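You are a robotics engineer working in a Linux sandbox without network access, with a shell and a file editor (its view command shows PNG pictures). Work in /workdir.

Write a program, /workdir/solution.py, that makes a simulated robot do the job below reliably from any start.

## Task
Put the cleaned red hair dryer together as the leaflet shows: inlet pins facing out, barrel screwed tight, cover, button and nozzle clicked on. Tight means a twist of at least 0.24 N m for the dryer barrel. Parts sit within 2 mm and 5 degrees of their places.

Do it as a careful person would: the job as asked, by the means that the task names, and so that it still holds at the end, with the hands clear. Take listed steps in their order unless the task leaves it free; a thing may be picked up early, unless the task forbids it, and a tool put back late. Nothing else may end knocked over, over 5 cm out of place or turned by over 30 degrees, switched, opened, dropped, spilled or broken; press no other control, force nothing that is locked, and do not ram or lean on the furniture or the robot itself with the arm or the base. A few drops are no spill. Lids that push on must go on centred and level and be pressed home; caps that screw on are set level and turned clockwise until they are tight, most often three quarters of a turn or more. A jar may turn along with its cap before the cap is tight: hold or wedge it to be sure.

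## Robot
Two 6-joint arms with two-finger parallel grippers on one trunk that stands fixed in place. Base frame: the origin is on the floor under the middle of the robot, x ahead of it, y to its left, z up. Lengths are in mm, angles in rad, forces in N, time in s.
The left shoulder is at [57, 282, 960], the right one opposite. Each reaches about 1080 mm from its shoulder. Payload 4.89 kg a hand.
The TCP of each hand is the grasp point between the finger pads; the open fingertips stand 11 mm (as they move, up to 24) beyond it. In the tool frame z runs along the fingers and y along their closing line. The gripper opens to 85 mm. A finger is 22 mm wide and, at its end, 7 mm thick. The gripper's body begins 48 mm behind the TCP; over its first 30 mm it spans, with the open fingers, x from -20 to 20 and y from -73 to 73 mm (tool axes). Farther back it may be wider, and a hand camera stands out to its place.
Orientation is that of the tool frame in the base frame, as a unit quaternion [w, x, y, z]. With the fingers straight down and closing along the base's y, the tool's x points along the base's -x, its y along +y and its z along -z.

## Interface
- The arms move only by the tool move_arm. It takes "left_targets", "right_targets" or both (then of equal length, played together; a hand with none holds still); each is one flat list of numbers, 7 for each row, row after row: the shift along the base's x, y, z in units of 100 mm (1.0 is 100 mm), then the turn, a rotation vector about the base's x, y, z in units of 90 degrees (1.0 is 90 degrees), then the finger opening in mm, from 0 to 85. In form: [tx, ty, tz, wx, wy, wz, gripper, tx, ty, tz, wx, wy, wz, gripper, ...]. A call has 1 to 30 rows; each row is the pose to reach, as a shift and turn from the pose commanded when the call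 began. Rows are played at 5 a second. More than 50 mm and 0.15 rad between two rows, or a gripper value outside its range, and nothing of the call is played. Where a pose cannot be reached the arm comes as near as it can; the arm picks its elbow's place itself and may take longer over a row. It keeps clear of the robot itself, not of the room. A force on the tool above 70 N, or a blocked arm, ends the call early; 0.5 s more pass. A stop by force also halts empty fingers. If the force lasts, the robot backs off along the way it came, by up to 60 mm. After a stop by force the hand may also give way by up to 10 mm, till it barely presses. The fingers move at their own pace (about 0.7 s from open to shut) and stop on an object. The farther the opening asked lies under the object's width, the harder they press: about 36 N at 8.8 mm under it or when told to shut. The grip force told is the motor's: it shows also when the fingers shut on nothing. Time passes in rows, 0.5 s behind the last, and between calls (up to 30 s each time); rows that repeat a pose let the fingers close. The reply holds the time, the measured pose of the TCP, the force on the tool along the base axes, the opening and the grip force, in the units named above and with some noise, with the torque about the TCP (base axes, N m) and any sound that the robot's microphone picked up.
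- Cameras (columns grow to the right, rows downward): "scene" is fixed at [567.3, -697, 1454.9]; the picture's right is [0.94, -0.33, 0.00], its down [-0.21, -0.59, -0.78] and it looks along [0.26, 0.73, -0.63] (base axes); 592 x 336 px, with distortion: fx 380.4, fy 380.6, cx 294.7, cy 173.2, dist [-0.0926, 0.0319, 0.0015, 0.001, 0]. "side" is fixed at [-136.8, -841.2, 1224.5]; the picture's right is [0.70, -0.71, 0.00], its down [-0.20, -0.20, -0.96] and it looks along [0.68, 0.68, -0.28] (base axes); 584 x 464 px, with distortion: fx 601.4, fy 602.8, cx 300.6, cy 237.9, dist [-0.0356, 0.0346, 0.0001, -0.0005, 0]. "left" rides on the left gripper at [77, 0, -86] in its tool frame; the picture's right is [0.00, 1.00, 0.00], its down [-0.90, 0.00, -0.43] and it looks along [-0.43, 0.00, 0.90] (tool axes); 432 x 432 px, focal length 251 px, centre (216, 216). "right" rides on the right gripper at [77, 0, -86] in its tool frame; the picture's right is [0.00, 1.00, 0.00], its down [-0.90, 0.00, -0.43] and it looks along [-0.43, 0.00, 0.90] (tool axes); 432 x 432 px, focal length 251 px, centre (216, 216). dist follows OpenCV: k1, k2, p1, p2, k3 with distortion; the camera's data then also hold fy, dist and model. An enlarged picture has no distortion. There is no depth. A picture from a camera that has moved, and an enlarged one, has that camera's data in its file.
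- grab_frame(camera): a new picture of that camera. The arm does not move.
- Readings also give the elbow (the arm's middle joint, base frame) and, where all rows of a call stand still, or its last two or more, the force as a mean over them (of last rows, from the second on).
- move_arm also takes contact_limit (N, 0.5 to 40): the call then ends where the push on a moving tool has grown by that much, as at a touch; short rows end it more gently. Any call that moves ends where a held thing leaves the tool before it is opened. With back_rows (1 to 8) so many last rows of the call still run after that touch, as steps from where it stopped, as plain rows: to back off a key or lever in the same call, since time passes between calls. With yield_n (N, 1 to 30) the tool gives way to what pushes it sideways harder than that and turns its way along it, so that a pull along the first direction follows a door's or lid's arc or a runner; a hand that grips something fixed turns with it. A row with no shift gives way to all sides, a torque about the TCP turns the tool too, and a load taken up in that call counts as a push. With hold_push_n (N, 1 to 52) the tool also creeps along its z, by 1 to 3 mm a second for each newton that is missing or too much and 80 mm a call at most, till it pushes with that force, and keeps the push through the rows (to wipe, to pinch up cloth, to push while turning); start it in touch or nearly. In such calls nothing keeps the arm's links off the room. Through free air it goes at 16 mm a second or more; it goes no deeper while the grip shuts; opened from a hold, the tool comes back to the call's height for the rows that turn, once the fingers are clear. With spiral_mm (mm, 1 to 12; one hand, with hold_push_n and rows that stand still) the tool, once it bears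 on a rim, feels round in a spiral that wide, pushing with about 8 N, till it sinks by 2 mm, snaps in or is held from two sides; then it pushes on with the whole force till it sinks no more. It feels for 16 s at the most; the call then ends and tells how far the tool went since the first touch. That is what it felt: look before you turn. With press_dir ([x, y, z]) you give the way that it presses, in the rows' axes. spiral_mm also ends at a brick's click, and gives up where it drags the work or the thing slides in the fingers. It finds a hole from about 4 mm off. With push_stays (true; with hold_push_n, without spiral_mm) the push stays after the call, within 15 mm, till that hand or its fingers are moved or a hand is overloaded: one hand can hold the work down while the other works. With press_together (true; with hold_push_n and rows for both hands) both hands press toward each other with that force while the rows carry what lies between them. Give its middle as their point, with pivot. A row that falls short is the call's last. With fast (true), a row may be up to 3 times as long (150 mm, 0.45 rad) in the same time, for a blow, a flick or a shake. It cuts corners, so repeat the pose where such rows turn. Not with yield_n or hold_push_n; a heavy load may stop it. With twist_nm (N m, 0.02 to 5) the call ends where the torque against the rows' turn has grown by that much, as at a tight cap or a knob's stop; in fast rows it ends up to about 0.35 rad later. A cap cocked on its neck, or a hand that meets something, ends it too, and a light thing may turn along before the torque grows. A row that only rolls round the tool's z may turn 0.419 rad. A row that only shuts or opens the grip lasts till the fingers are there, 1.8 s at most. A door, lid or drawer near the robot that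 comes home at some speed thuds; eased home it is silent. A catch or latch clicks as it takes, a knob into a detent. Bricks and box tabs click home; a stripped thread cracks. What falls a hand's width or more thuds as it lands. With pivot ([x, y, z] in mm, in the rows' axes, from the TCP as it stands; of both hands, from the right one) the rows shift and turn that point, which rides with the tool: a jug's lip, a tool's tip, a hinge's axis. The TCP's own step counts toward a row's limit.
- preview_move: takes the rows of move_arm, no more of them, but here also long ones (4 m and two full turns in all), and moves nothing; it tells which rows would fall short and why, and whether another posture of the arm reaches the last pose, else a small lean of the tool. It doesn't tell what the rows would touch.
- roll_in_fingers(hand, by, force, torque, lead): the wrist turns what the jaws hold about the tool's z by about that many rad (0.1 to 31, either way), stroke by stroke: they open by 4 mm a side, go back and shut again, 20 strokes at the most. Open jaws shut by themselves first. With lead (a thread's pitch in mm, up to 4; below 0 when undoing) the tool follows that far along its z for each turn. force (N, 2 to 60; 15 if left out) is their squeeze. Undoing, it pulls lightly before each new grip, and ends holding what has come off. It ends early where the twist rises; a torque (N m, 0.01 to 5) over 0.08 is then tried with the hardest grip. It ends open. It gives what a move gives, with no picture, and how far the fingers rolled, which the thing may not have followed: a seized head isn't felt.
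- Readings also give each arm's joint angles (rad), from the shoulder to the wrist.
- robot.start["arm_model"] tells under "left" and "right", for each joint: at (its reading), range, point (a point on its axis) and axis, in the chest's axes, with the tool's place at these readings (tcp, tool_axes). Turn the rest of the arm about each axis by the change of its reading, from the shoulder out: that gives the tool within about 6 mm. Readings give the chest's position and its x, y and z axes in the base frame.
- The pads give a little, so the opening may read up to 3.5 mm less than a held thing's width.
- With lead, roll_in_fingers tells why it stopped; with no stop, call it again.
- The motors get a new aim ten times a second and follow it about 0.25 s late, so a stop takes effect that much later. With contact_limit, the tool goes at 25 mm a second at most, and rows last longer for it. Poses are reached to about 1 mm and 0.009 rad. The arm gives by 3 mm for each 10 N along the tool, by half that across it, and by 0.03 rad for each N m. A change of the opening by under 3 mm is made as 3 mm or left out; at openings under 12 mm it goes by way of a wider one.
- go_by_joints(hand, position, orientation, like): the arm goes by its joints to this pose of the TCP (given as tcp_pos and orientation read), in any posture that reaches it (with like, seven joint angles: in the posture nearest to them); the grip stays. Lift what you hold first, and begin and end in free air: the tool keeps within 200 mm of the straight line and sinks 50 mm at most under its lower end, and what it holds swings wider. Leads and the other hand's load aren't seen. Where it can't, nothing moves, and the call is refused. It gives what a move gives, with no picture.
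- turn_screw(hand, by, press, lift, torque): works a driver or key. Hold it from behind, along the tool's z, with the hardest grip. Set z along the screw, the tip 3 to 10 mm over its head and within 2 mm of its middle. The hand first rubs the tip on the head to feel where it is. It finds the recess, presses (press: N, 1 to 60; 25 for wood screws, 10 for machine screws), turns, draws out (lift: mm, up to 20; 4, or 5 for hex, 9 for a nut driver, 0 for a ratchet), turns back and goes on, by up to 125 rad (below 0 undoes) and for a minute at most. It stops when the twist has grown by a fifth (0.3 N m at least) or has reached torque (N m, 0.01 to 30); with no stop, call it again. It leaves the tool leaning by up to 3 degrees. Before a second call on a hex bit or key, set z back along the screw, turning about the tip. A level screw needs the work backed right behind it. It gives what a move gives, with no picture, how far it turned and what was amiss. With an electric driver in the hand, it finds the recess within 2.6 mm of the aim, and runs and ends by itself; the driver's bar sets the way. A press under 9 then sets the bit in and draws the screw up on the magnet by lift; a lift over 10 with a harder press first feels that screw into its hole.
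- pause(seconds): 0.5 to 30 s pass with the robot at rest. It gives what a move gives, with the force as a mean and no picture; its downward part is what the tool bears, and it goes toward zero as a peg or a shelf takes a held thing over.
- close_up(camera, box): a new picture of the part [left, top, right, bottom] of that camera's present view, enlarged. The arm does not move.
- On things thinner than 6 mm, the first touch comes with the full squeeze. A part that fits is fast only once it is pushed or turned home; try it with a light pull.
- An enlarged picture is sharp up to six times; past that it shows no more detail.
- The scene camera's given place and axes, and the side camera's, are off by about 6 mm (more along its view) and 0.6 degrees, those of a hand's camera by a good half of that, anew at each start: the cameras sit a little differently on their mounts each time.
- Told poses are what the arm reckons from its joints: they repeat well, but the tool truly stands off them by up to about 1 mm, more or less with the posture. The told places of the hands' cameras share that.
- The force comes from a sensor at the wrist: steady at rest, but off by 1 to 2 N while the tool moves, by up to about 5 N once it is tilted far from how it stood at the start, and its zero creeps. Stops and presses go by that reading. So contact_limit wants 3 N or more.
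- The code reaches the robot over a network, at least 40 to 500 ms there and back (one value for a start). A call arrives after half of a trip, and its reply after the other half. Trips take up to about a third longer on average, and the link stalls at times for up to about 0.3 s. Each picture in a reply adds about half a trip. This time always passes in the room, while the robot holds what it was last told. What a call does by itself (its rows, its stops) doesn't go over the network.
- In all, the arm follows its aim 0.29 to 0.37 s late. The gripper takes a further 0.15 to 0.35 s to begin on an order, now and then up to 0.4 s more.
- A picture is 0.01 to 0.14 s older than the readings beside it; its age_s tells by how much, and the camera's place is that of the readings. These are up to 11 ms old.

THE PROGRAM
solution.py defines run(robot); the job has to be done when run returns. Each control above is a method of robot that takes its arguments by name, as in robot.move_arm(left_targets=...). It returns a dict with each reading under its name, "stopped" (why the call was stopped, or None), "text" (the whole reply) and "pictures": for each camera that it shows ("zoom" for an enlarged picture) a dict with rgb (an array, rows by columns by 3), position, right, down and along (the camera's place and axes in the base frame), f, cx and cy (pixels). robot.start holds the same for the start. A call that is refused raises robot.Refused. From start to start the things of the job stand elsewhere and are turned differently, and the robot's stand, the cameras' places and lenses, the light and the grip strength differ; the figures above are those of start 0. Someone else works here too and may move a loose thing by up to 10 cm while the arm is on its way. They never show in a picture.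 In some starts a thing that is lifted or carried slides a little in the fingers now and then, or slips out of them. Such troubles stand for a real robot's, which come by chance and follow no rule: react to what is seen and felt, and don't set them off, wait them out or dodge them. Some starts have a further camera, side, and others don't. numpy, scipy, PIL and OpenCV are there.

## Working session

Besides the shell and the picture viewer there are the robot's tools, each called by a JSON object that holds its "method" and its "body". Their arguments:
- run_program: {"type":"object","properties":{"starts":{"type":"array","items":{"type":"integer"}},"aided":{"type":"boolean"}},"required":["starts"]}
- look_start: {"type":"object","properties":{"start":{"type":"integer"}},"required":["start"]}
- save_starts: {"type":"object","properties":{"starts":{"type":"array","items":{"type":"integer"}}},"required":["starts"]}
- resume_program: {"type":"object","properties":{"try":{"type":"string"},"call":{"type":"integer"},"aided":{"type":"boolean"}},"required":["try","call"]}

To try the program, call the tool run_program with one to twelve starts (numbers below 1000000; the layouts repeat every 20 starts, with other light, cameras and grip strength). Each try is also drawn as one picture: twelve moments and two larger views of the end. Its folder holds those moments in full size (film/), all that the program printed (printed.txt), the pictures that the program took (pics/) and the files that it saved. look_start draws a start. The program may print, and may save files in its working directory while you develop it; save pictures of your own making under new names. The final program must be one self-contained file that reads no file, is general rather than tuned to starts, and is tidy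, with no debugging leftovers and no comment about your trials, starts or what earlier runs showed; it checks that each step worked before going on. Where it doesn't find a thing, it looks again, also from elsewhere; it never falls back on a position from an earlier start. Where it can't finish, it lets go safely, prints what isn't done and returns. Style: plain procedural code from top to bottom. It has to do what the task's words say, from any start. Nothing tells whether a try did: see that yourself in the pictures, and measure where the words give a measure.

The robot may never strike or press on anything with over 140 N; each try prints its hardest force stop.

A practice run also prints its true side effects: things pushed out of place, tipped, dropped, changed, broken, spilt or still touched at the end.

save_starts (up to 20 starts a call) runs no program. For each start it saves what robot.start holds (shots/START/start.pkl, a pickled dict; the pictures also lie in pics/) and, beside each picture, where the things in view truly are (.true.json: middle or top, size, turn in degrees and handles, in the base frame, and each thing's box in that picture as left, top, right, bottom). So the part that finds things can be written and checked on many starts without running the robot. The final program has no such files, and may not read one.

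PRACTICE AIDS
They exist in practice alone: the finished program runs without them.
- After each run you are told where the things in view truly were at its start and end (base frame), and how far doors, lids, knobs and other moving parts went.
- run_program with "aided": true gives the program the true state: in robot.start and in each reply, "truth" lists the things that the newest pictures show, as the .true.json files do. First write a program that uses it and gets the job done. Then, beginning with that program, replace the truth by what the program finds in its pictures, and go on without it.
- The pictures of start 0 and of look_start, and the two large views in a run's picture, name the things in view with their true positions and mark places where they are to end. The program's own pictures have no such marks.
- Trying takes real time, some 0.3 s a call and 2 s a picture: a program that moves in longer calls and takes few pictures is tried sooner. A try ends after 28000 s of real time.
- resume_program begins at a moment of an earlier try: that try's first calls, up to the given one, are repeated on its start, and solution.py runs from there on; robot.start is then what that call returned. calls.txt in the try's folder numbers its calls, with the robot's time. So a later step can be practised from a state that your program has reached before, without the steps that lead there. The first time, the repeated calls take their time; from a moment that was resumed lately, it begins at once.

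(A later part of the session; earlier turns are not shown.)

View /workdir/runs/019_start120/film.png

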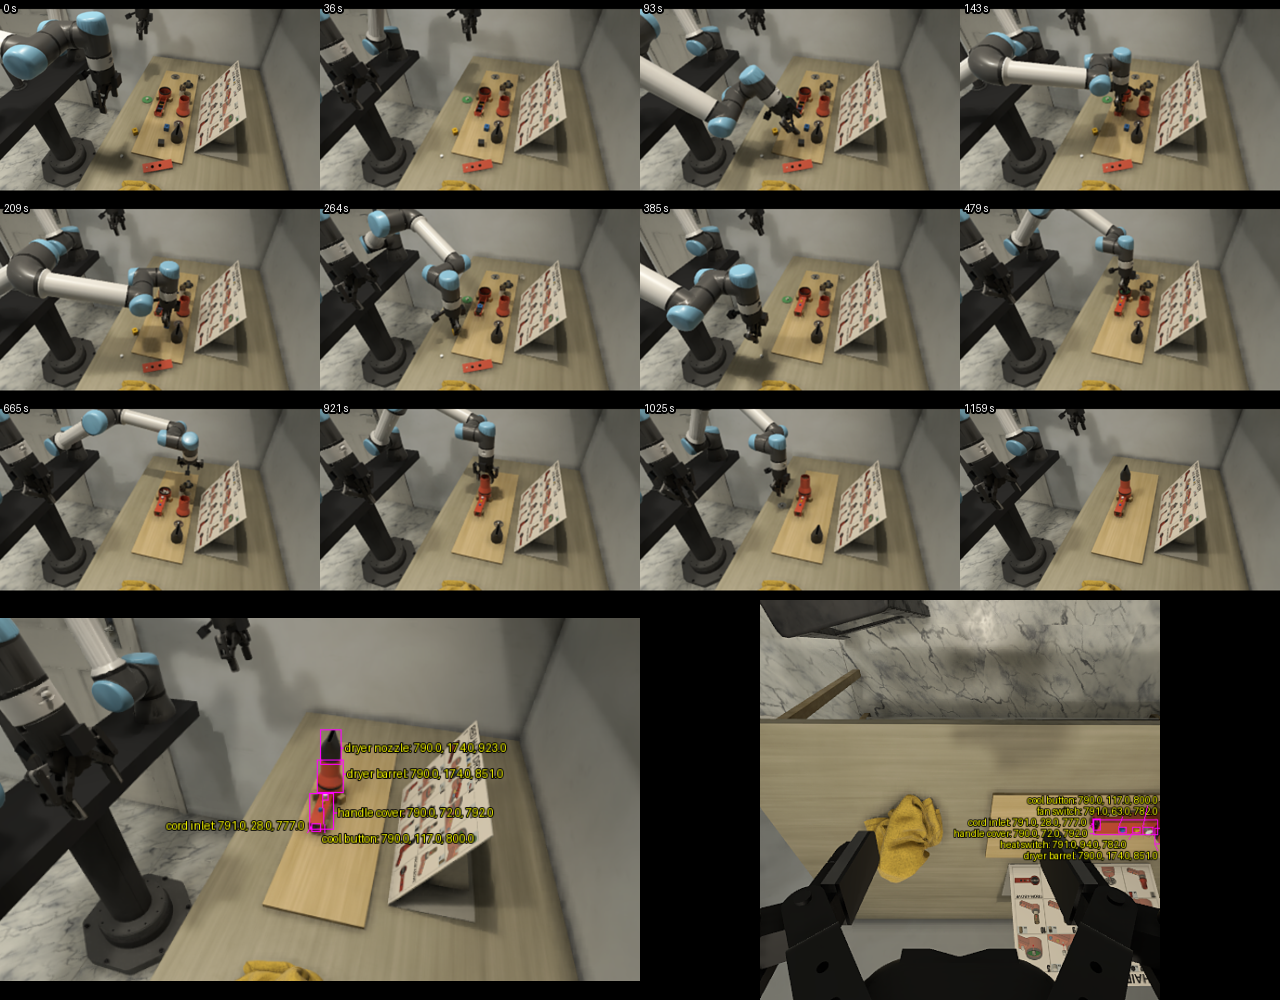

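```bash
cd /workdir; cut -c1-150 runs/019_start120/printed.txt | grep -v -E "take sees|feel 4.0 short [-0-9.]+  F" | head -150
```

```text
  5     5 calibrated left [-2.87 -2.18  1.44]
 10    12 calibrated right [0.02 3.42 0.11]
 16    19  search housing [787.8 175.7 751.2] z[0.01 0.   1.  ] y-90.0 0.56
 20    31  find_housing sees [789.5 175.2 751.6] z[-0.  0.  1.] y-90.0 0.53
 20    31 housing [789.5 175.2 751.6] z[-0.  0.  1.] y-90.0
 20    31 survey 0
 51    58 search dryer barrel [912.7  80.  751. ] z[0.01 0.   1.  ] y-5.1 0.49
 51    58 search handle cover [ 860.8 -260.   747.4] z[ 0.15 -0.31  0.94] y25.9 0.79
 51    58 search lint filter [691.  144.  738.7] z[-0.  0.  1.] y2.4 0.76
 51    58 search fan switch [853.7 -57.1 751.9] z[ 0.01 -0.    1.  ] y0.0 0.52
 51    58 search heat switch [ 708.8 -111.5  740.3] z[-0.01  0.    1.  ] y38.7 0.66
 51    58 search dryer nozzle [ 913.  -103.   752.4] z[-0.01 -0.    1.  ] y90.1 0.66
 51    58 search dryer motor [904.7 330.4 752.2] z[ 0.   -0.01  1.  ] y-0.7 0.54
 51    58 search heater coil [882.8 234.1 751.3] z[0. 0. 1.] y21.3 0.52
 51    58 search heat sleeve [918.3 162.2 750.1] z[ 0. -0.  1.] y-0.3 0.71
 51    58 search front grille [904.6 -12.  752.5] z[ 0.01 -0.01  1.  ] y-1.4 0.62
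 51    58 search hair guard [810.8 408.9 750. ] z[ 0.06 -0.02  1.  ] y-0.7 0.55
 51    58 search fan wheel [978.5 462.2 747.9] z[ 0.31 -0.04  0.95] y13.0 0.42
 51    58 search cord inlet [ 849.7 -152.6  752.4] z[0.   0.02 1.  ] y99.6 0.71
 51    58 search cool button [ 697.1 -253.6  740.4] z[-0.07  0.07  0.99] y-11.7 0.57
 51    58 == cord inlet
 55    99  pose cord inlet [ 850.1 -151.7  751.8] z[0. 0. 1.] y100.0 0.82
 55    99  sign [ 0.17 -0.98 -0.  ] 0.024
 55    99  sign [0. 0. 1.] 0.019
 58   110  pose cord inlet [ 850.1 -151.7  751.7] z[ 0. -0.  1.] y99.9 0.84
 58   110  sign [-0.17  0.99  0.  ] 0.339
 58   110  sign [ 0.17 -0.99 -0.  ] 0.023
 58   110  sign [ 0. -0.  1.] 0.024
 58   110  take cord inlet right w 26 open 40 tool [ 850.1 -151.7  794.8] z[-0.  0. -1.] y-170.1 rest None cost 0.9
 69   140  held [ 0.2 -0.2 43.6] z[-0.05  0.   -1.  ] y89.8 moved [ 0.4 -0.2 -0.2] 3.5 sure 0.67 w 25.9
 70   140  measure_base sees [790.8 175.1 751.9] z[0. 0. 1.] y-90.1 0.49
 72   146  feel 4.0 short 3.5 [146.54  -0.09  12.49] F [ 0.4 -0.1  1.3]
 78   155  touch 0 excess -0.56
 82   169  sign [-0. -1. -0.] 0.39
 82   169 == fan switch
 87   184  pose front grille [905.3 -12.  751.9] z[0. 0. 1.] y0.2 0.69
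 91   193  pose fan switch [854.2 -56.9 751.9] z[0. 0. 1.] y-0.1 0.77
 91   193  take fan switch right w 28 open 42 tool [854.2 -56.9 794.9] z[-0. -0. -1.] y179.9 rest None cost 0.5
101   218  held [ 0.7  0.1 42. ] z[ 0.01 -0.   -1.  ] y-179.9 moved [ 0.7  0.1 -0.8] 0.3 sure 0.68 w 28.1
102   218  measure_base sees [790.  174.6 751.9] z[-0. -0.  1.] y-89.9 0.58
104   223  feel 4.0 short 3.9 [111.81  -0.17  12.87] F [1.  0.3 1.3]
110   235  touch 0 excess -0.05
110   235 == heat switch
114   244  pose heat switch [ 709.2 -110.9  739.8] z[0. 0. 1.] y38.9 0.77
114   244  take heat switch left w 28 open 42 tool [ 709.2 -110.9  782.8] z[-0. -0. -1.] y-141.1 rest None cost 0.6
125   276  held [ 0.8 -0.  42.6] z[ 0.01 -0.   -1.  ] y179.8 moved [ 0.7 -0.  -0.7] 0.3 sure 0.64 w 28.1
126   276  measure_base sees [789.7 175.  751.9] z[0. 0. 1.] y-89.8 0.55
128   282  feel 4.0 short 3.3 [79.95 -0.07 12.33] F [0.7 0.4 0.4]
134   293  touch 0 excess -0.02
134   293 == handle cover
139   308  pose handle cover [ 861.4 -260.1  746.3] z[ 0.15 -0.32  0.93] y25.8 0.7
139   308  take handle cover right w 36 open 50 tool [ 883.5 -260.2  771.8] z[-0.15  0.32 -0.93] y25.8 rest None cost 2.8
151   350  held [-19.5  -0.   26.5] z[ 0.01 -0.   -1.  ] y-0.1 moved [ 0.1 -0.  -0.6] 0.3 sure 0.58 w 35.9
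152   350  measure_base sees [790.4 174.4 751.8] z[0. 0. 1.] y-90.1 0.58
154   356  feel 4.0 short 5.4 [101.6   -0.05  32.44] F [0.2 0.2 1. ]
155   359     ! move_arm  heard snap
155   359  feel 40 short 13.9 [101.68   0.21  31.02] F [-5.2 -1.5 24.8]
161   369  touch 0 excess 0.68
161   369 == cool button
165   379  pose cool button [ 696.6 -252.1  739.6] z[ 0. -0.  1.] y-17.0 0.58
165   379  sign [ 0. -0.  1.] 0.01
165   379  take cool button right w 14 open 28 tool [ 696.6 -252.1  767.2] z[-0.  0. -1.] y-177.0 rest None cost 1.1
175   405  held [ 0.2 -0.  26.9] z[-0.    0.01 -1.  ] y-159.9 moved [-0.  -0.  -0.1] 0.0 sure 0.45 w 14.1
176   405  measure_base sees [790.5  72.3 782.1] z[0. 0. 1.] y-89.9 0.51
178   410  feel 4.0 short 5.3 [56.62  0.12 43.34] F [-0.1 -0.3  0.9]
179   412  feel 40 short 14.7 [56.58  0.52 42.74] F [-4.  -5.3 24.3]
185   421  touch 0 excess 2.08
189   429     ! move_arm  heard snap
192   432  touch 45 excess 0.88
192   432 == lint filter
197   447  pose lint filter [690.9 143.8 740.7] z[ 0. -0.  1.] y2.1 0.81
197   447  take lint filter left w 15 open 29 tool [690.9 143.8 771.8] z[-0.  0. -1.] y172.1 rest None cost 0.1
207   473  held [-0.   0.  30.9] z[-0.  0. -1.] y170.2 moved [ 0.1  0.  -0.1] 0.3 sure 0.67 w 14.8
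208   473  measure_base sees [789.  175.5 751.5] z[-0. -0.  1.] y-88.9 0.59
210   479  feel 4.0 short 29.6 [-0.31  0.27 37.95] F [ 0.6  0.4 -1.6]
211   483  feel 30 short 6.6 [ 0.51  0.71 18.05] F [-1.7  1.   9.3]
220   498  touch 25 excess 0.51
220   498 == hair guard
224   508  pose hair guard [808.8 408.9 752.5] z[-0.  0.  1.] y3.7 0.71
224   508  take hair guard left w 15 open 29 tool [808.8 408.9 780.6] z[ 0. -0. -1.] y-166.3 rest None cost 0.1
234   534  held [-0.1 -0.  27.6] z[ 0.01 -0.   -1.  ] y-170.2 moved [ 0.  -0.   0.1] 0.2 sure 0.64 w 14.1
235   534  measure_base sees [788.9 175.4 751.4] z[0. 0. 1.] y-88.8 0.55
237   542  feel 4.0 short 4.3 [ 0.4   0.17 20.29] F [0.8 1.1 0.8]
238   549    ! move_arm stopped in row 3 (left hand): it sank and bears again, or is held from two sides; the commanded pose is now th heard None
238   549    spiral stopped in row 3 (left hand): it sank and bears again, or is held from two sides; the commanded pose is now the measured one
244   558  touch 0 excess 0.73
244   558 == fan wheel
248   568  pose fan wheel [979.1 461.8 746.2] z[0.26 0.01 0.97] y10.4 0.57
248   568  take fan wheel left w 15 open 29 tool [981.8 462.1 784.1] z[ 0.08 -0.01 -1.  ] y-179.8 rest 0 cost 1.6
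255   589  stand down
256   589   held [ 4.3 -0.3 39.5] z[-0.34  0.02 -0.94] y167.5 moved [-1.8 -0.3  1.3] 1.0 sure 0.59 w 14.8
259   600   held [ 4.2 -0.4 39.3] z[-0.32  0.01 -0.95] y168.2 moved [-0.1 -0.1 -0.3] 1.4 sure 0.56 w 14.8
260   603   feel 4.0 short 2.7 [-182.15   -9.66   -0.03] F [ 0.4 -0.7 -0.4]
262   607 == fan wheel
266   616  pose fan wheel [773.  357.3 751.6] z[0. 0. 1.] y19.2 0.64
266   616  take fan wheel left w 15 open 29 tool [773.  357.3 788.7] z[-0. -0. -1.] y-170.8 rest None cost 0.1
276   639  held [-0.1 -0.2 36.6] z[-0.01  0.01 -1.  ] y170.4 moved [ 0.1 -0.2 -0.1] 0.7 sure 0.51 w 14.8
277   639  measure_base sees [788.3 175.4 751.4] z[-0. -0.  1.] y-88.7 0.58
279   647  feel 4.0 short 3.2 [-0.12 -0.   30.21] F [0.4 0.9 0.9]
285   656  touch 0 excess 0.24
285   656 == dryer motor
289   665  pose dryer motor [904.9 329.7 752.3] z[ 0. -0.  1.] y-0.4 0.7
289   665  take dryer motor left w 28.2 open 42.2 tool [904.9 329.7 791.3] z[-0.  0. -1.] y179.6 rest None cost 0.1
299   689  held [ 0.5 -0.1 39.2] z[ 0.  0. -1.] y179.7 moved [ 0.1 -0.1  0.1] 0.1 sure 0.65 w 28.1
300   689  measure_base sees [788.7 175.2 751.9] z[ 0. -0.  1.] y-89.6 0.6
302   694  feel 4.0 short 3.1 [ 0.39  0.07 52.61] F [0.8 1.5 0.6]
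308   704  touch 0 excess -0.77
308   704 == heater coil
312   711  pose heater coil [883.1 233.9 751.5] z[-0.  0.  1.] y21.6 0.64
312   711  take heater coil left w 38 open 52 tool [883.1 233.9 798.5] z[ 0. -0. -1.] y171.6 rest None cost 0.1
321   732  held [ 0.4  0.1 47.2] z[-0. -0. -1.] y150.0 moved [ 0.2  0.1 -0.3] 0.2 sure 0.58 w 38.1
322   732  measure_base sees [788.3 175.  805. ] z[ 0. -0.  1.] y0.2 0.68
324   740  feel 4.0 short 2.8 [-0.02  0.06 59.85] F [1.  0.7 0.4]
330   750  touch 0 excess -0.57
330   750 == heat sleeve
334   758  pose dryer barrel [912.7  80.  751.6] z[-0.  0.  1.] y3.5 0.55
338   768  pose heat sleeve [917.9 161.9 752. ] z[ 0. -0.  1.] y-2.6 0.8
338   768  take heat sleeve left w 43.6 open 57.6 tool [917.9 161.9 818.3] z[-0.  0. -1.] y137.4 rest None cost 0.7
347   787  held [ 0.6  0.3 66.8] z[-0.   -0.01 -1.  ] y139.7 moved [ 0.4  0.3 -0. ] 0.3 sure 0.63 w 43.3
348   787  measure_base sees [788.  175.2 811.9] z[ 0. -0.  1.] y30.4 0.7
350   796  feel 4.0 short 3.3 [ 0.05 -0.35 60.28] F [0.4 1.  0.9]
356   806  touch 0 excess -0.07
356   806 == dryer barrel
360   813  pose dryer barrel [912.7  79.7 751.9] z[-0.  0.  1.] y-1.0 0.56
360   813  take dryer barrel left w 54 open 68 tool [910.6  80.2 836.2] z[ 0.17 -0.03 -0.98] y169.0 rest 0 cost 0.8
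366   830  stand down
367   830   held [13.   0.2 83.4] z[-0.17 -0.   -0.98] y169.9 moved [ 0.1  0.2 -0.3] 0.1 sure 0.53 w 53.3
370   838   held [13.1  0.1 83.5] z[-0.17 -0.   -0.98] y170.1 moved [ 0.1 -0.1  0.1] 0.1 sure 0.59 w 53.3
371   843   feel 4.0 short 3.3 [-100.42   99.19    0.06] F [ 0.6 -0.1 -0.1]
373   847 == dryer barrel
377   854  pose dryer barrel [887.6 276.6 751.7] z[-0. -0.  1.] y1.5 0.61
377   854  take dryer barrel left w 54 open 68 tool [887.6 276.6 836.2] z[ 0.  0. -1.] y-178.5 rest None cost 0.0
385   872  held [ 0.1  0.1 83.4] z[ 0.01 -0.   -1.  ] y179.5 moved [ 0.2  0.1 -1. ] 0.2 sure 0.59 w 54.4
386   872  measure_base sees [787.8 174.9 751.9] z[-0.  0.  1.] y-89.2 0.63
388   883  feel 4.0 short 1.9 [-0.15  1.04 53.32] F [0.1 1.5 0.4]
393   921    roll 7.994 4
394   946    ! roll_in_fingers the twist at the wrist rose to the torque asked for heard None
394   946    roll 1.065 3
400   957  touch 0 excess 0.02
400   957 == front grille
405   970  pose front grille [905.3 -12.  751.6] z[0. 0. 1.] y-0.0 0.73
405   970  take front grille right w 14 open 28 tool [902.9 -14.9 786.9] z[ 0.11  0.13 -0.98] y-130.0 rest 0 cost 1.4
412   988  stand down
413   988   held [ 1.9 -0.  35.4] z[-0.17 -0.   -0.98] y-129.8 moved [-0.4 -0.  -0.1] 0.3 sure 0.56 w 13.7
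416   997   held [ 1.8  0.  35.6] z[-0.17 -0.01 -0.99] y-129.8 moved [-0.2  0.1  0.2] 0.2 sure 0.49 w 13.7
417  1001   feel 4.0 short 3.1 [  88.34 -109.47  -12.16] F [0.8 0.5 0.5]
419  1005 == front grille
424  1019  pose front grille [678.4  84.8 739.2] z[ 0. -0.  1.] y-20.2 0.68
424  1019  take front grille left w 14 open 28 tool [678.4  84.8 773.3] z[-0.  0. -1.] y159.8 rest None cost 0.0
433  1039  held [-0.4 -0.  33.7] z[-0. -0. -1.] y-179.9 moved [-0.4 -0.  -0.2] 0.4 sure 0.66 w 14.1
```

```bash
cd /workdir; wc -l src/*.py dev/log.py; cat src/00_head.py src/20_parts.py
```

```text
   88 src/00_head.py
   82 src/10_mesh.py
  182 src/20_parts.py
  136 src/30_vision.py
   92 src/40_arm.py
  147 src/50_world.py
  244 src/55_search.py
  172 src/60_motion.py
  189 src/70_plan.py
  144 src/75_look.py
  249 src/80_handle.py
   85 src/90_main.py
   85 dev/log.py
 1895 total
"""Assembles the red hair dryer in the order of its leaflet.

Parts are found in the hand cameras by matching small edge models, stood upright where they lie or are out of
reach, measured again in the fingers, fitted by feel and checked by eye. Lengths are in mm, angles in degrees.
"""
from functools import lru_cache
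from itertools import product

import cv2
import numpy as np
from scipy.spatial.transform import Rotation

HANDS = ("left", "right")
X, Y, Z = np.eye(3)


# ---------------------------------------------------------------- poses (4 x 4 matrices)

def unit(v):
    v = np.asarray(v, float)
    return v / (np.linalg.norm(v, axis=-1, keepdims=True) + 1e-12)


def shift(x=0.0, y=0.0, z=0.0):
    pose = np.eye(4)
    pose[:3, 3] = x, y, z
    return pose


def spin(rotvec):
    """A turn about the origin, given as a rotation vector in rad."""
    pose = np.eye(4)
    pose[:3, :3] = cv2.Rodrigues(np.asarray(rotvec, float))[0]
    return pose


def turn(axis, degrees):
    return spin(unit(axis) * np.radians(degrees))


def about(point, motion):
    """The same motion with its centre moved to the point."""
    return shift(*point) @ motion @ shift(*-np.asarray(point, float))


def placed(pose, point):
    pose = pose.copy()
    pose[:3, 3] = point
    return pose


def inv(pose):
    return np.linalg.inv(pose)


def apply(pose, points):
    return np.asarray(points) @ pose[:3, :3].T + pose[:3, 3]


def rotvec_between(start, end):
    return Rotation.from_matrix(end[:3, :3] @ start[:3, :3].T).as_rotvec()


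def angle(a, b):
    return np.degrees(np.arccos(np.clip(unit(a) @ unit(b), -1, 1)))


def heading(v):
    return np.degrees(np.arctan2(v[1], v[0]))


def align(a, b):
    """The shortest turn that takes direction a to direction b."""
    axis = np.cross(unit(a), unit(b))
    if np.linalg.norm(axis) < 1e-6:
        axis = np.cross(a, X if abs(unit(a)[0]) < 0.9 else Y)
    return turn(axis, angle(a, b))


def levelled(pose):
    """The pose with its small tilt taken out."""
    return about(pose[:3, 3], align(pose[:3, 2], Z)) @ pose


def between(start, end, share):
    pose = spin(rotvec_between(start, end) * share) @ start
    return placed(pose, start[:3, 3] + share * (end[:3, 3] - start[:3, 3]))


# ---------------------------------------------------------------- the dryer's parts, each upright on its own origin

BOARD_HALF, BOARD_MIDDLE, BOARD_THICKNESS = np.array([350.0, 115.0]), np.array([50.0, 55.0]), 12.0
LEAFLET_LEAN = 30.0


def housing_shape():
    walls = [block("red", (33, 164), ys, (10, 30)) for ys in ((-18, -15.5), (15.5, 18))]
    ribs = [block("black", xs, (-14.5, 14.5), (12, 29.4)) for xs in ((65.3, 66.3), (93.6, 98), (125.6, 132.2))]
    posts = [block("red", (160.6, 163.6), ys, (12, 30)) for ys in ((-14.5, -9.2), (9.2, 14.5))]
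    return shape(tube("red", 31.6, 37, 0, 48), tube("black", 31.6, 33.6, 48, 58),
                 lathe("red", [(3, 2), (3, 44), (1.1, 47), (0, 47)], n=16), lathe("grey", [(32, 3), (0, 3)]),
                 block("red", (36, 164), (-15.5, 15.5), (9.5, 12)), *walls, *ribs, *posts)


def board_shape():
    """The board's outline and the blocks of the nest on it, in the frame of the housing that they hold."""
    outline = np.array([(*(BOARD_MIDDLE + BOARD_HALF * corner), 0) for corner in ((-1, -1), (1, -1), (1, 1), (-1, 1))])
    round_body = [moved(turn(Z, a), block("tan", (38, 52), (-12, 12), (0, 26))) for a in (60, 180, 300)]
    by_handle = [block("tan", (121, 145), ys, (0, 26)) for ys in ((-25, -19), (19, 25))]
    foot = mark(outline - BOARD_THICKNESS * Z, np.array([-Y, X, Y, -X]))
    return shape(mark(outline), foot, *round_body, *by_handle)


def leaflet_shape():
    """The lowest row of the leaflet's pictures, as it leans back toward its x."""
    frames = [mark(np.array([(0, y, 8), (0, y + 80.6, 8), (0, y + 80.6, 95), (0, y, 95)]), -X)
              for y in np.arange(-201.5, 200, 161.2)]
    return shape(*[moved(turn(Y, LEAFLET_LEAN), solid) for solid in [block("paper", (0, 1), (-210, 210), (0, 95)), *frames]],
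                 spacing=5)


def switch_shape(colour):
    return shape(block(colour, (-12, 12), (-14, 14), (0, 26), 1.2),
                 lathe(colour, [(5.5, 26), (5.5, 35), (4.2, 37), (0, 37)], n=24))


def pins_shape():
    return shape(*[moved(shift(13, y, 13) @ turn(Y, 90), mark(circle(1.85, 0, n=8))) for y in (-4.4, 4.4)])


def button_shape():
    return shape(lathe("white", [(0, 8), (3.6, 8), (3.6, 0), (7, 0), (7, 10.8), (5.8, 12), (0, 12)], n=24))


def cover_shape():
    return shape(block("red", (-62, 62), (-18, 18), (0, 11)), tube("white", 0, 2.75, 11, 18.5, -45.7, 0, 16),
                 mark(circle(6.4, 11, -22, 0, 24)), mark(circle(6.4, 11, 10, 0, 24)))


def guard_shape():
    rings = [tube("grey", r - 1, r + 1, 1.5, 1.6) for r in (11.9, 16.4, 20.9, 25.4, 29.3)]
    return shape(tube("grey", 3.5, 7.5, 0, 10.8, n=24), *rings)


def fan_shape():
    blade = block("white", (7, 28), (-8, 8), (-0.4, 0.4))
    blades = [moved(turn(Z, k * 360 / 7) @ shift(z=5.2) @ turn(X, 37.5), blade) for k in range(7)]
    return shape(tube("white", 3.5, 7.5, 0, 20.5, n=24), *blades)


def motor_shape():
    return shape(lathe("black", [(0, 0), (31, 0), (31, 5.5), (33.4, 5.5), (33.4, 7.6), (0, 7.6)]),
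                 lathe("grey", [(14.1, 7.6), (14.1, 34), (12, 36.8), (0, 36.8)]),
                 mark(circle(10.4, 36.8)), *[mark(circle(r, 7.6)) for r in (26.4, 22.1, 18.1)])


def coil_shape():
    fins = [moved(turn(Z, a), block("tan", (-18.7, 18.7), (-0.7, 0.7), (33.5, 66))) for a in (0, 60, 120)]
    return shape(tube("grey", 0, 19, 0, 33.5), tube("tan", 17, 18.6, 37, 59.5), *fins)


def barrel_shape():
    outside = [(34, 0), (37, 0), (37, 15), (27, 40), (26.9, 90), (24.7, 90), (24.7, 102), (23.1, 102)]
    bands = [mark(circle(37.1, z), unit(circle(1, 0))) for z in (3.2, 11)]
    return shape(lathe("red", outside + [(23.1, 40), (34, 12), (34, 0), (37, 0)]), *bands)


def grille_shape():
    profile = [(0, 0), (22.5, 0), (22.5, 6), (24.7, 6), (24.7, 7.6), (7, 7.6), (7, 17), (5.6, 19), (2.8, 19.9), (0, 20)]
    return shape(lathe("grey", profile), *[mark(circle(r, 7.6)) for r in (19.6, 16.2, 13.9, 11.7)])


def nozzle_shape():
    unit_ring = circle(1, 0)
    oval = np.sign(unit_ring) * np.abs(unit_ring) ** 0.4
    outer, inner = oval * (33, 6.6, 0) + 66 * Z, oval * (31.4, 5, 0) + 66 * Z
    mouth = [circle(25.2, 0), circle(28.2, 0)]
    return shape(loft("black", mouth + [circle(28.2, 27.5), outer, inner, circle(25.2, 27.5)] + mouth))


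def pinch(anchor, width, depths, fitting=(), axis=Y):
    """A place to hold a part: the fingers close along the axis, with their tips some depth beyond the anchor.

    The fitting depths are those at which, held from above, it can be put into its seat.
    """
    return dict(anchor=np.array(anchor, float), width=width, depths=depths, fitting=fitting, axis=axis)


def part(model, seat, top, pinches, base="housing", folds=0, repeat=0, lying=(), alike=(), sign=None, stops=(),
         joint="loose", snug=0.0, drop=0.0):
    """Describes a part.

    seat: its place in the housing's frame, which has x along the handle; base is the part that centres it there.
    top: the point that is touched or pressed once it is in, and the opening of the fingers for that.
    folds: in how many ways it fits its seat in a full turn about its axis; 0 if in any.
    repeat: the turn about its axis after which it looks the same; 0 if it always does.
    lying: the turns that take it from upright to its other ways of resting.
    alike: the turns after which it looks nearly the same.
    sign: a small feature on one face, and the turns that nothing but this feature tells apart.
    stops: the tilts at which it may be let go when it can't be stood upright at once.
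    joint: how it is made fast: loose, push, click or screw.
    snug: how far over its seat it begins to resist.
    drop: how far over its seat it is let go.
    """
    return dict(model=model, seat=shift(*seat), top=top, pinches=pinches, base=base, folds=folds, repeat=repeat,
                rests=[np.eye(4), *lying], alike=[np.eye(4), *alike], sign=sign, stops=stops, joint=joint, snug=snug,
                drop=drop)


def turns_about(height, *turns):
    return [about(height * Z, turn(axis, degrees)) for axis, degrees in turns]


def switch(colour, x):
    return part(switch_shape(colour), (x, 0, 12), ((0, 0, 26), 15),
                [pinch((0, 0, 13), 28, (4, 0, -4), [-6]), pinch((0, 0, 13), 24, (4, 0, -4), axis=X)],
                folds=2, repeat=180, lying=[turn(Y, 90), turn(X, 90)], stops=[90],
                alike=[about(13 * Z, align(Z, up) @ turn(Z, yaw)) for up in (X, -X, Y, -Y, Z, -Z) for yaw in (0, 90)])


def disc_part(model, seat, hub, rim, overturned, **more):
    """A flat round part with a hub; hub and rim are (height, width), overturned is its tilt with the hub down."""
    pinches = [pinch((0, 0, hub[0]), hub[1], (4.5, 3, 1.5), (4.5, 3)), pinch((0, 0, rim[0]), rim[1], (5, 3, 1.5))]
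    return part(model, (0, 0, seat), ((0, 0, model["corners"][:, 2].max()), 8 * (seat < 50)), pinches,
                lying=[turn(Y, overturned), turn(Y, 180)], stops=(40, 55, 66), **more)


PARTS = {
    "cord inlet": part(shape(block("black", (-13, 13), (-14, 14), (0, 26), 1.2)), (146.4, 0, 12), ((0, 0, 26), 0),
                       [pinch((0, 0, 13), 28, (4, 0, -4), [-6]), pinch((0, 0, 13), 26, (4, 0, -4), [-6], X),
                        pinch((0, 0, 13), 26, (4, 0, -4), axis=Z)],
                       folds=1, repeat=180, lying=[turn(X, 90)], alike=turns_about(13, (Z, 90), (X, 90)),
                       sign=(pins_shape(), turns_about(13, (Y, 0), (Z, 180), (Y, 90), (Y, -90))), stops=[90]),
    "fan switch": switch("blue", 111.8),
    "heat switch": switch("yellow", 80),
    "handle cover": part(cover_shape(), (102, 0, 30), ((32, 0, 11), 0),
                         [pinch((x, 0, 7), 36, (4.5, 3, 1.5, 0, -2), (4.5, 3, 1.5) * (abs(x) < 30))
                          for x in (0, -20, 20, -48, 48)],
                         folds=1, repeat=360, lying=[turn(X, 90), turn(X, -90), turn(Y, -176)],
                         alike=turns_about(5.5, (Z, 180), (X, 180), (Y, 180)), stops=(30, 45, 60), joint="click",
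                         snug=1.7),
    "cool button": part(button_shape(), (56.3, 0, 41), ((0, 0, 12), 0),
                        [pinch((0, 0, 7.5), 14, (4.5, 2.5, 0), (4.5, 2.5))], "handle cover",
                        lying=[turn(Y, 90)], sign=(shape(mark(circle(3.6, 0, n=24), -Z)), turns_about(6, (Y, 0), (Y, 180))),
                        stops=[90], joint="click", snug=2.2),
    "lint filter": disc_part(shape(tube("green", 7.5, 30.3, 0, 4.4), tube("white", 3.5, 7.5, 0, 14.4, n=24)), 4.4,
                             (11, 15), (2.2, 60.6), 156, joint="push", snug=34, drop=7),
    "hair guard": disc_part(guard_shape(), 19, (8, 15), (1, 60.6), 158,
                            alike=[shift(*step) for step in np.vstack([circle(2.2, 0, n=8), 2 * Z, -2 * Z])]),
    "fan wheel": disc_part(fan_shape(), 30, (17, 15), (5, 56), 153, repeat=360 / 7),
    "dryer motor": part(motor_shape(), (0, 0, 52.5), ((0, 0, 36.8), 0),
                        [pinch((0, 0, 27), 28.2, (12, 8, 4), (12, 8)), pinch((0, 0, 5), 66.8, (8, 4))],
                        lying=[turn(Y, 125), turn(Y, 180)], stops=(25, 40, 125)),
    "heater coil": part(coil_shape(), (0, 0, 60), ((0, 0, 66), 0), [pinch((0, 0, 28), 38, (8, 4), [4])], "dryer motor",
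                        repeat=60, lying=[turn(Y, 90)], stops=[90]),
    "heat sleeve": part(shape(tube("tan", 20.2, 21.8, 0, 70)), (0, 0, 60), ((0, 0, 70), 36),
                        [pinch((0, 0, 50), 43.6, (10, 6), [6])], "heater coil", lying=[turn(Y, 90)]),
    "dryer barrel": part(barrel_shape(), (0, 0, 48), ((0, 0, 102), 42),
                         [pinch((0, 0, 72), 54, (14, 8), [8]), pinch((0, 0, 58), 54, [14])],
                         lying=[turn(Y, 98), turn(Y, 90), turn(Y, 180)], stops=[98], joint="screw", snug=6.4, drop=6.4),
    "front grille": disc_part(grille_shape(), 144, (14, 14), (5, 49.4), 148, base="dryer barrel"),
    "dryer nozzle": part(nozzle_shape(), (0, 0, 138), ((0, 0, 66), 8),
                         [pinch((0, 0, 20), 56.4, (8, 4), (8, 4), turn(Z, a)[:3, 1]) for a in (0, 20, -20, 40, -40)]
                         + [pinch((0, 0, 14), 56.4, (8, 4), axis=X), pinch((0, 0, 58), 66, (14, 8), axis=X)],
                         "dryer barrel", folds=2, repeat=180, lying=[turn(X, 90), turn(X, 120), turn(Y, 95)],
                         stops=(20, 90), joint="click", snug=10),
}
MODELS = {name: p["model"] for name, p in PARTS.items()}
MODELS.update(housing=housing_shape(), board=board_shape(), leaflet=leaflet_shape(),
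              sheet=shape(moved(turn(Y, LEAFLET_LEAN), block("paper", (0, 3), (-212, 212), (-6, 297))), spacing=20))
```

```bash
cd /workdir; cat src/50_world.py src/60_motion.py
```

```text
# ---------------------------------------------------------------- what stands where, and ways that keep clear of it

WHERE = {}  # the poses of the board, the housing and each part that has been found and is not in a hand
ASSEMBLED = ["housing"]
HELD = {}  # for a hand that holds a part: its name, and its pose in the tool's frame
CELL, GRID_ORIGIN, GRID_SIZE = 2.0, np.array([150.0, -900.0]), (600, 900)
ROOM = dict(table=740.0, fixed=np.full(GRID_SIZE, 860.0, np.float32))  # heights of all but the dryer's parts
MARGINS = (2, 4, 7, 12, 20)
TO_WALL, TO_TABLE_EDGE = 210.0, 140.0  # the room that is used beyond the board's left end, and in front of it


def loose_parts():
    return [name for name in WHERE if name in PARTS and name not in ASSEMBLED]


def skin_of(name, pose=None):
    return apply(WHERE[name] if pose is None else pose, MODELS[name]["skin"])


def middle_of(name, pose=None):
    corners = MODELS[name]["corners"]
    return apply(WHERE[name] if pose is None else pose, (corners.min(0) + corners.max(0)) / 2)


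def cells(points):
    index = ((points[..., :2] - GRID_ORIGIN) / CELL).astype(int)
    return np.clip(index[..., 0], 0, GRID_SIZE[0] - 1), np.clip(index[..., 1], 0, GRID_SIZE[1] - 1)


def grid_points():
    i, j = np.indices(GRID_SIZE)
    return np.stack([GRID_ORIGIN[0] + (i + 0.5) * CELL, GRID_ORIGIN[1] + (j + 0.5) * CELL, np.zeros(GRID_SIZE)], -1)


def disc(radius):
    n = int(round(radius / CELL))
    return cv2.getStructuringElement(cv2.MORPH_ELLIPSE, (2 * n + 1, 2 * n + 1))


def board_distance(points):
    """How far the points lie beyond the board's ends and its long sides; negative on the board."""
    return np.abs(apply(inv(WHERE["board"]), points)[..., :2] - BOARD_MIDDLE) - BOARD_HALF


def ground(points, grown=0.0):
    """The height of the board or the table under the points."""
    return ROOM["table"] + BOARD_THICKNESS * (board_distance(points).max(-1) < grown)


def settled(model, pose, grown=0.0):
    """The pose raised or lowered till the model rests on the board or the table."""
    points = apply(pose, np.concatenate([model["corners"], model["skin"][::6]]))
    return shift(z=np.max(ground(points, grown) - points[:, 2])) @ pose


def off_ground(model, pose):
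    """How far the model floats or is sunk, allowing for doubt about where the board ends."""
    low, high = (settled(model, pose, grown)[2, 3] for grown in (-4, 4))
    return abs(pose[2, 3] - np.clip(pose[2, 3], low, high))


def relief(without=()):
    """Height maps of everything but the named parts: as it is, and widened by each margin and by the arm's radius."""
    heights = ROOM["fixed"].copy()
    for name, pose in WHERE.items():
        if name not in without:
            points = apply(pose, np.concatenate([MODELS[name]["skin"], MODELS[name]["points"]]))
            np.maximum.at(heights, cells(points), points[:, 2].astype(np.float32))
    heights = cv2.morphologyEx(heights, cv2.MORPH_CLOSE, np.ones((3, 3)))
    maps = {margin: cv2.dilate(heights, disc(margin)) for margin in MARGINS}
    return {0: heights, "arm": cv2.dilate(maps[20], disc(36)), **maps}


def over_loose_parts(maps):
    """The height maps filled up to the tallest loose part, since that may have been moved anywhere."""
    top = max([skin_of(name)[:, 2].max() for name in loose_parts()], default=0.0)
    return {key: np.maximum(heights, np.float32(top - 8)) for key, heights in maps.items()}


def margin_of(points, maps):
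    """The widest margin that all the points keep, sideways, from things as high as they are; 0 if none."""
    at = cells(points)
    return next((m for m in MARGINS[::-1] if np.all(points[:, 2] > maps[m][at])), 0)


def clearance(hand, tool, opening, maps, load=None, height=0.0):
    """The margin that the hand and its load keep in this pose; 0 if they would touch, or the arm can't get there."""
    arm = posture(hand, tool)
    if arm is None or np.any(arm["joints"][:, 2] - 62 < maps["arm"][cells(arm["joints"])]):
        return 0
    cloud, keep = gripper_cloud(round(opening))
    points = apply(tool, cloud) - np.outer(keep + height, Z)
    if load is not None:
        points = np.concatenate([points, apply(tool @ load[1], MODELS[load[0]]["skin"][::8]) + (2.5 - height) * Z])
    return margin_of(points, maps)


def leaning(tool):
    """Splits an orientation into a lean of the fingers from straight down, and a heading before that."""
    lean = align(-Z, tool[:3, 2])
    return rotvec_between(np.eye(4), lean), heading(-(inv(lean) @ tool)[:3, 0])


def sweep(hand, start, end, step=28.0, angle_step=7.0):
    """Poses from start to end along a straight line, rolling the way round that the wrist allows."""
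    (lean0, yaw0), (lean1, yaw1) = leaning(start), leaning(end)
    yaws = []
    for pose, yaw in ((start, yaw0), (end, yaw1)):
        middle = heading(pose[:3, 3] - shoulder(hand)) + 10 * side(hand)
        arm = posture(hand, pose)
        near = middle + arm["roll"] if arm else middle
        yaws.append(near + (yaw - near + 180) % 360 - 180)
    way = end[:3, 3] - start[:3, 3]
    amount = np.hypot(yaws[1] - yaws[0], np.degrees(np.linalg.norm(lean1 - lean0)))
    amount = max(amount, np.degrees(np.linalg.norm(rotvec_between(start, end))))
    count = int(max(np.linalg.norm(way) / step, amount * 1.15 / angle_step)) + 1
    return [placed(spin(lean0 + s * (lean1 - lean0)) @ turn(Z, yaws[0] + s * (yaws[1] - yaws[0])) @ DOWN,
                   start[:3, 3] + s * way) for s in np.arange(1, count + 1) / count]


def raised(hand, tool, height):
    """The pose with its TCP lifted to that height, drawn in toward the shoulder if the arm's reach needs it."""
    inward = unit((shoulder(hand) - tool[:3, 3]) * (1, 1, 0))
    lifted = shift(z=max(0.0, height - tool[2, 3])) @ tool
    options = [shift(*inward * d) @ lifted for d in range(0, 160, 6)]
    return next((pose for pose in options if posture(hand, pose)), lifted)


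def find_way(hand, start, goal, opening, maps, load=None):
    """Poses that go up and across, as low as keeps well clear, and poses that go down to the goal; or None."""
    high, lowest = over_loose_parts(maps), min(start[2, 3], goal[2, 3])
    best, best_margin = None, 0
    for height in [lowest] + [h for h in ROOM["table"] + np.arange(90, 400, 20) if h > lowest]:
        up, over = raised(hand, start, height), raised(hand, goal, height)
        across = sweep(hand, up, over)
        if any(clearance(hand, pose, opening, high, load, 16) < 12 for pose in across[::-1] + [up]):
            continue
        margins = [max(1, clearance(hand, pose, opening, maps, load)) for pose in sweep(hand, start, up, 12)[1:]]
        margins += [clearance(hand, pose, opening, maps, load) for pose in sweep(hand, over, goal, 12)[:-1]]
        if min(margins + [4]) > best_margin:
            rise = [] if np.allclose(start, up) else sweep(hand, start, up, 20)
            descent = [] if np.allclose(goal, over) else sweep(hand, over, goal, 12)
            best, best_margin = (rise + across, descent), min(margins + [4])
        if best_margin == 4:
            break
    return best

# ---------------------------------------------------------------- moving and looking

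LINK = dict(robot=None, reading={}, heard=[])
AIM = {}  # the pose that each hand was last told to take
OPENING = {}  # the opening that each hand was last told to have


class Trouble(Exception):
    """A step did not go as planned; the caller looks again and tries anew."""


def act(control, **arguments):
    robot = LINK["robot"]
    try:
        reply = getattr(robot, control)(**arguments)
    except robot.Refused as refusal:
        raise Trouble(f"{control} was refused: {refusal}") from refusal
    LINK["reading"].update(reply)
    LINK["heard"].append(str(reply.get("heard")))
    return reply


def reading(hand, what):
    return np.array(LINK["reading"][f"{hand}_{what}"], float)


def tool_pose(hand):
    pose = shift(*reading(hand, "tcp_pos"))
    pose[:3, :3] = Rotation.from_quat(np.roll(reading(hand, "orientation"), -1)).as_matrix()
    return pose


def play(hand, poses, opening=None, **options):
    """Plays up to 30 poses as one call, and keeps track of where the hand is aimed."""
    start = AIM[hand]
    opening = OPENING[hand] = OPENING[hand] if opening is None else float(np.clip(opening, 0, 85))
    rows = [[*(pose[:3, 3] - start[:3, 3]) / 100, *rotvec_between(start, pose) / (np.pi / 2), opening] for pose in poses]
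    reply = act("move_arm", **{f"{hand}_targets": [float(v) for row in rows for v in row]}, **options)
    now = tool_pose(hand)
    strayed = (np.linalg.norm(now[:3, 3] - poses[-1][:3, 3]) > 2.5
               or np.linalg.norm(rotvec_between(now, poses[-1])) > 0.02)
    if reply["stopped"] or "hold_push_n" in options:
        AIM[hand] = now
    elif np.linalg.norm(reading(hand, "ft_force")) > 7:  # the arm gives way, but keeps its aim
        AIM[hand] = poses[-1]
    else:
        AIM[hand] = now if strayed else between(poses[-1], now, 0.25)
    return reply


def follow(hand, poses, opening=None, **options):
    """Plays any number of poses through free air."""
    for k in range(0, len(poses), 28):
        reply = play(hand, poses[k:k + 28], opening, **options)
        if reply["stopped"]:
            raise Trouble(f"the {hand} arm was stopped: {reply['stopped']}")
    if np.linalg.norm(tool_pose(hand)[:3, 3] - poses[-1][:3, 3]) > 8:
        raise Trouble(f"the {hand} arm fell short of its goal")


def line(start, end, step):
    count = int(np.clip(np.linalg.norm(end[:3, 3] - start[:3, 3]) / step + 1, 1, 28))
    count = max(count, int(np.linalg.norm(rotvec_between(start, end)) / 0.1) + 1)
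    return [between(start, end, k / count) for k in range(1, count + 1)]


def set_fingers(hand, opening):
    return play(hand, [AIM[hand]] * 3, opening)


def parked(hand):
    return placed(turn(Y, -15) @ DOWN, (500, 300 * side(hand), 1080))


def travel(hand, goal, opening=None, without=()):
    """Takes the hand and what it holds to the goal, clear of everything but the named parts."""
    other = HANDS[1 - HANDS.index(hand)]
    if np.linalg.norm(AIM[other][:3, 3] - parked(other)[:3, 3]) > 30 and not np.allclose(goal, parked(hand)):
        travel(other, parked(other))
    width = max(float(reading(hand, "width")), 0 if opening is None else opening)
    maps = relief(without)
    way = find_way(hand, AIM[hand], goal, width, maps, HELD.get(hand))
    if way is None:
        raise Trouble(f"the {hand} arm has no clear way")
    if not way[1] or clearance(hand, goal, width, over_loose_parts(maps), HELD.get(hand), 10):
        follow(hand, way[0] + way[1], opening)
    else:
        follow(hand, way[0], opening)
        follow(hand, way[1], contact_limit=10)


def photograph(hand, box):
    """An enlarged picture of a box of the hand camera's view, with the fingers noted as hiding part of it."""
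    picture = act("close_up", camera=hand, box=[int(v) for v in box])["pictures"]["zoom"]
    view = make_view(picture, tool_pose(hand) @ EYE[hand])
    view["screens"] = [(gripper_shape(round(float(reading(hand, "width")))), tool_pose(hand))]
    return view


def calibrate(hand):
    """Measures how the hand's camera sits, from how it sees the open fingers."""
    pads, EYE[hand] = open_pads_shape(), CAMERA
    boxes = ((80, 170, 352, 432), (60, 245, 195, 380), (237, 245, 372, 380))
    views = [dict(photograph(hand, box), eye=CAMERA, screens=[]) for box in boxes]
    rough = [fit(pads, shift(*offset), views[:1], widths=(4, 3, 2, 1.2, 0.6), stiff=(0.02,) * 3 + (30,) * 3)
             for offset in ((0, 0, 0), (4, 0, 0), (-4, 0, 0), (0, 4, 0), (0, -4, 0))]
    pose = max(rough, key=lambda p: agreement(pads, p, views[:1]))
    pose = fit(pads, pose, views, widths=(0.8, 0.5, 0.3, 0.25, 0.2))
    if agreement(pads, pose, views, width=0.25) < 0.45:
        raise Trouble(f"the {hand} camera does not make out the fingers")
    EYE[hand] = inv(pose) @ CAMERA


def picture_of(hand, points, border=10.0):
    """A picture that just takes in the points and a border round them."""
    q = apply(inv(tool_pose(hand) @ EYE[hand]), points)
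    depth = np.maximum(q[:, 2:], 20)
    uv = 216 + 251 * q[:, :2] / depth
    size = int(np.clip(np.ptp(uv, axis=0).max() + 2 * border * 251 / depth.mean(), 72, 432))
    corner = np.clip((uv.min(0) + uv.max(0) - size) / 2, 0, 432 - size).astype(int)
    return photograph(hand, [*corner, *(corner + size)])


def in_sight(eye, points, heights):
    """The share of the points that nothing in the height map hides from the eye."""
    rays = points[:, None] + np.arange(8, 200, 3.0)[:, None] * unit(eye - points)[:, None]
    return np.mean(np.all(rays[..., 2] > heights[cells(rays)], axis=1))


def viewpoint(hand, points, seen_from=(), without=(), facing=None, slant=40.0):
    """A tool pose whose camera sees the points well, from another side than the rays seen_from, and its ray; or None."""
    maps, clear = over_loose_parts(relief()), relief(without)[0]
    middle = (points.min(0) + points.max(0)) / 2
    spread = np.linalg.norm(points - middle, axis=1).max()
    probes = points[::max(1, len(points) // 24)]
    options = []
    for yaw, pitch, row, distance in product(range(-150, 180, 20), (10, -5, -20, -35), (120, 195), range(200, 401, 40)):
        tool = turn(Z, yaw) @ turn(Y, pitch) @ DOWN
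        ray = unit((tool @ CAMERA)[:3, :3] @ (0, (row - 216) / 251, 1))
        tool = placed(tool, middle - distance * ray - apply(tool, CAMERA[:3, 3]))
        if spread / distance > (0.42 if row < 150 else 0.27) or not posture(hand, tool):
            continue
        apart = min([angle(ray, d) for d in seen_from] + [50])
        cost = (distance / 120 + abs(angle(ray, -Z) - slant) / 25 + (50 - apart) / 10
                + np.linalg.norm(rotvec_between(AIM[hand], tool)) * 0.25
                + (0 if facing is None else angle(-ray, facing) / 12))
        options.append((cost, tool, ray))
    best = None
    for cost, tool, ray in sorted(options, key=lambda o: o[0]):
        if best and cost > best[0]:
            break
        if clearance(hand, tool, 85, maps, height=17) >= 20:
            cost += 6 * (1 - in_sight(apply(tool, CAMERA[:3, 3]), probes, clear))
            if best is None or cost < best[0]:
                best = cost, tool, ray
    return best and best[1:]


def overview(hand, tool):
    """A sharp picture of all that the camera sees in front of the fingers from this pose, joined from four."""
    travel(hand, tool, 85)
    parts = [[photograph(hand, (left, top, left + 144, top + 144)) for left in (72, 216)] for top in (0, 144)]
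    first, rgb = parts[0][0], np.vstack([np.hstack([view["rgb"] for view in row]) for row in parts])
    view = make_view(dict(rgb=rgb, f=first["f"], cx=first["centre"][0], cy=first["centre"][1]), first["eye"])
    seam = slice(len(rgb) // 2 - 3, len(rgb) // 2 + 3)  # each quarter has an exposure of its own
    view["gx"][:, seam] = view["gy"][seam] = 0
    return dict(view, screens=first["screens"])


def over_table(y):
    return placed(turn(Y, -8) @ DOWN, (725, y, ROOM["table"] + 395))
```

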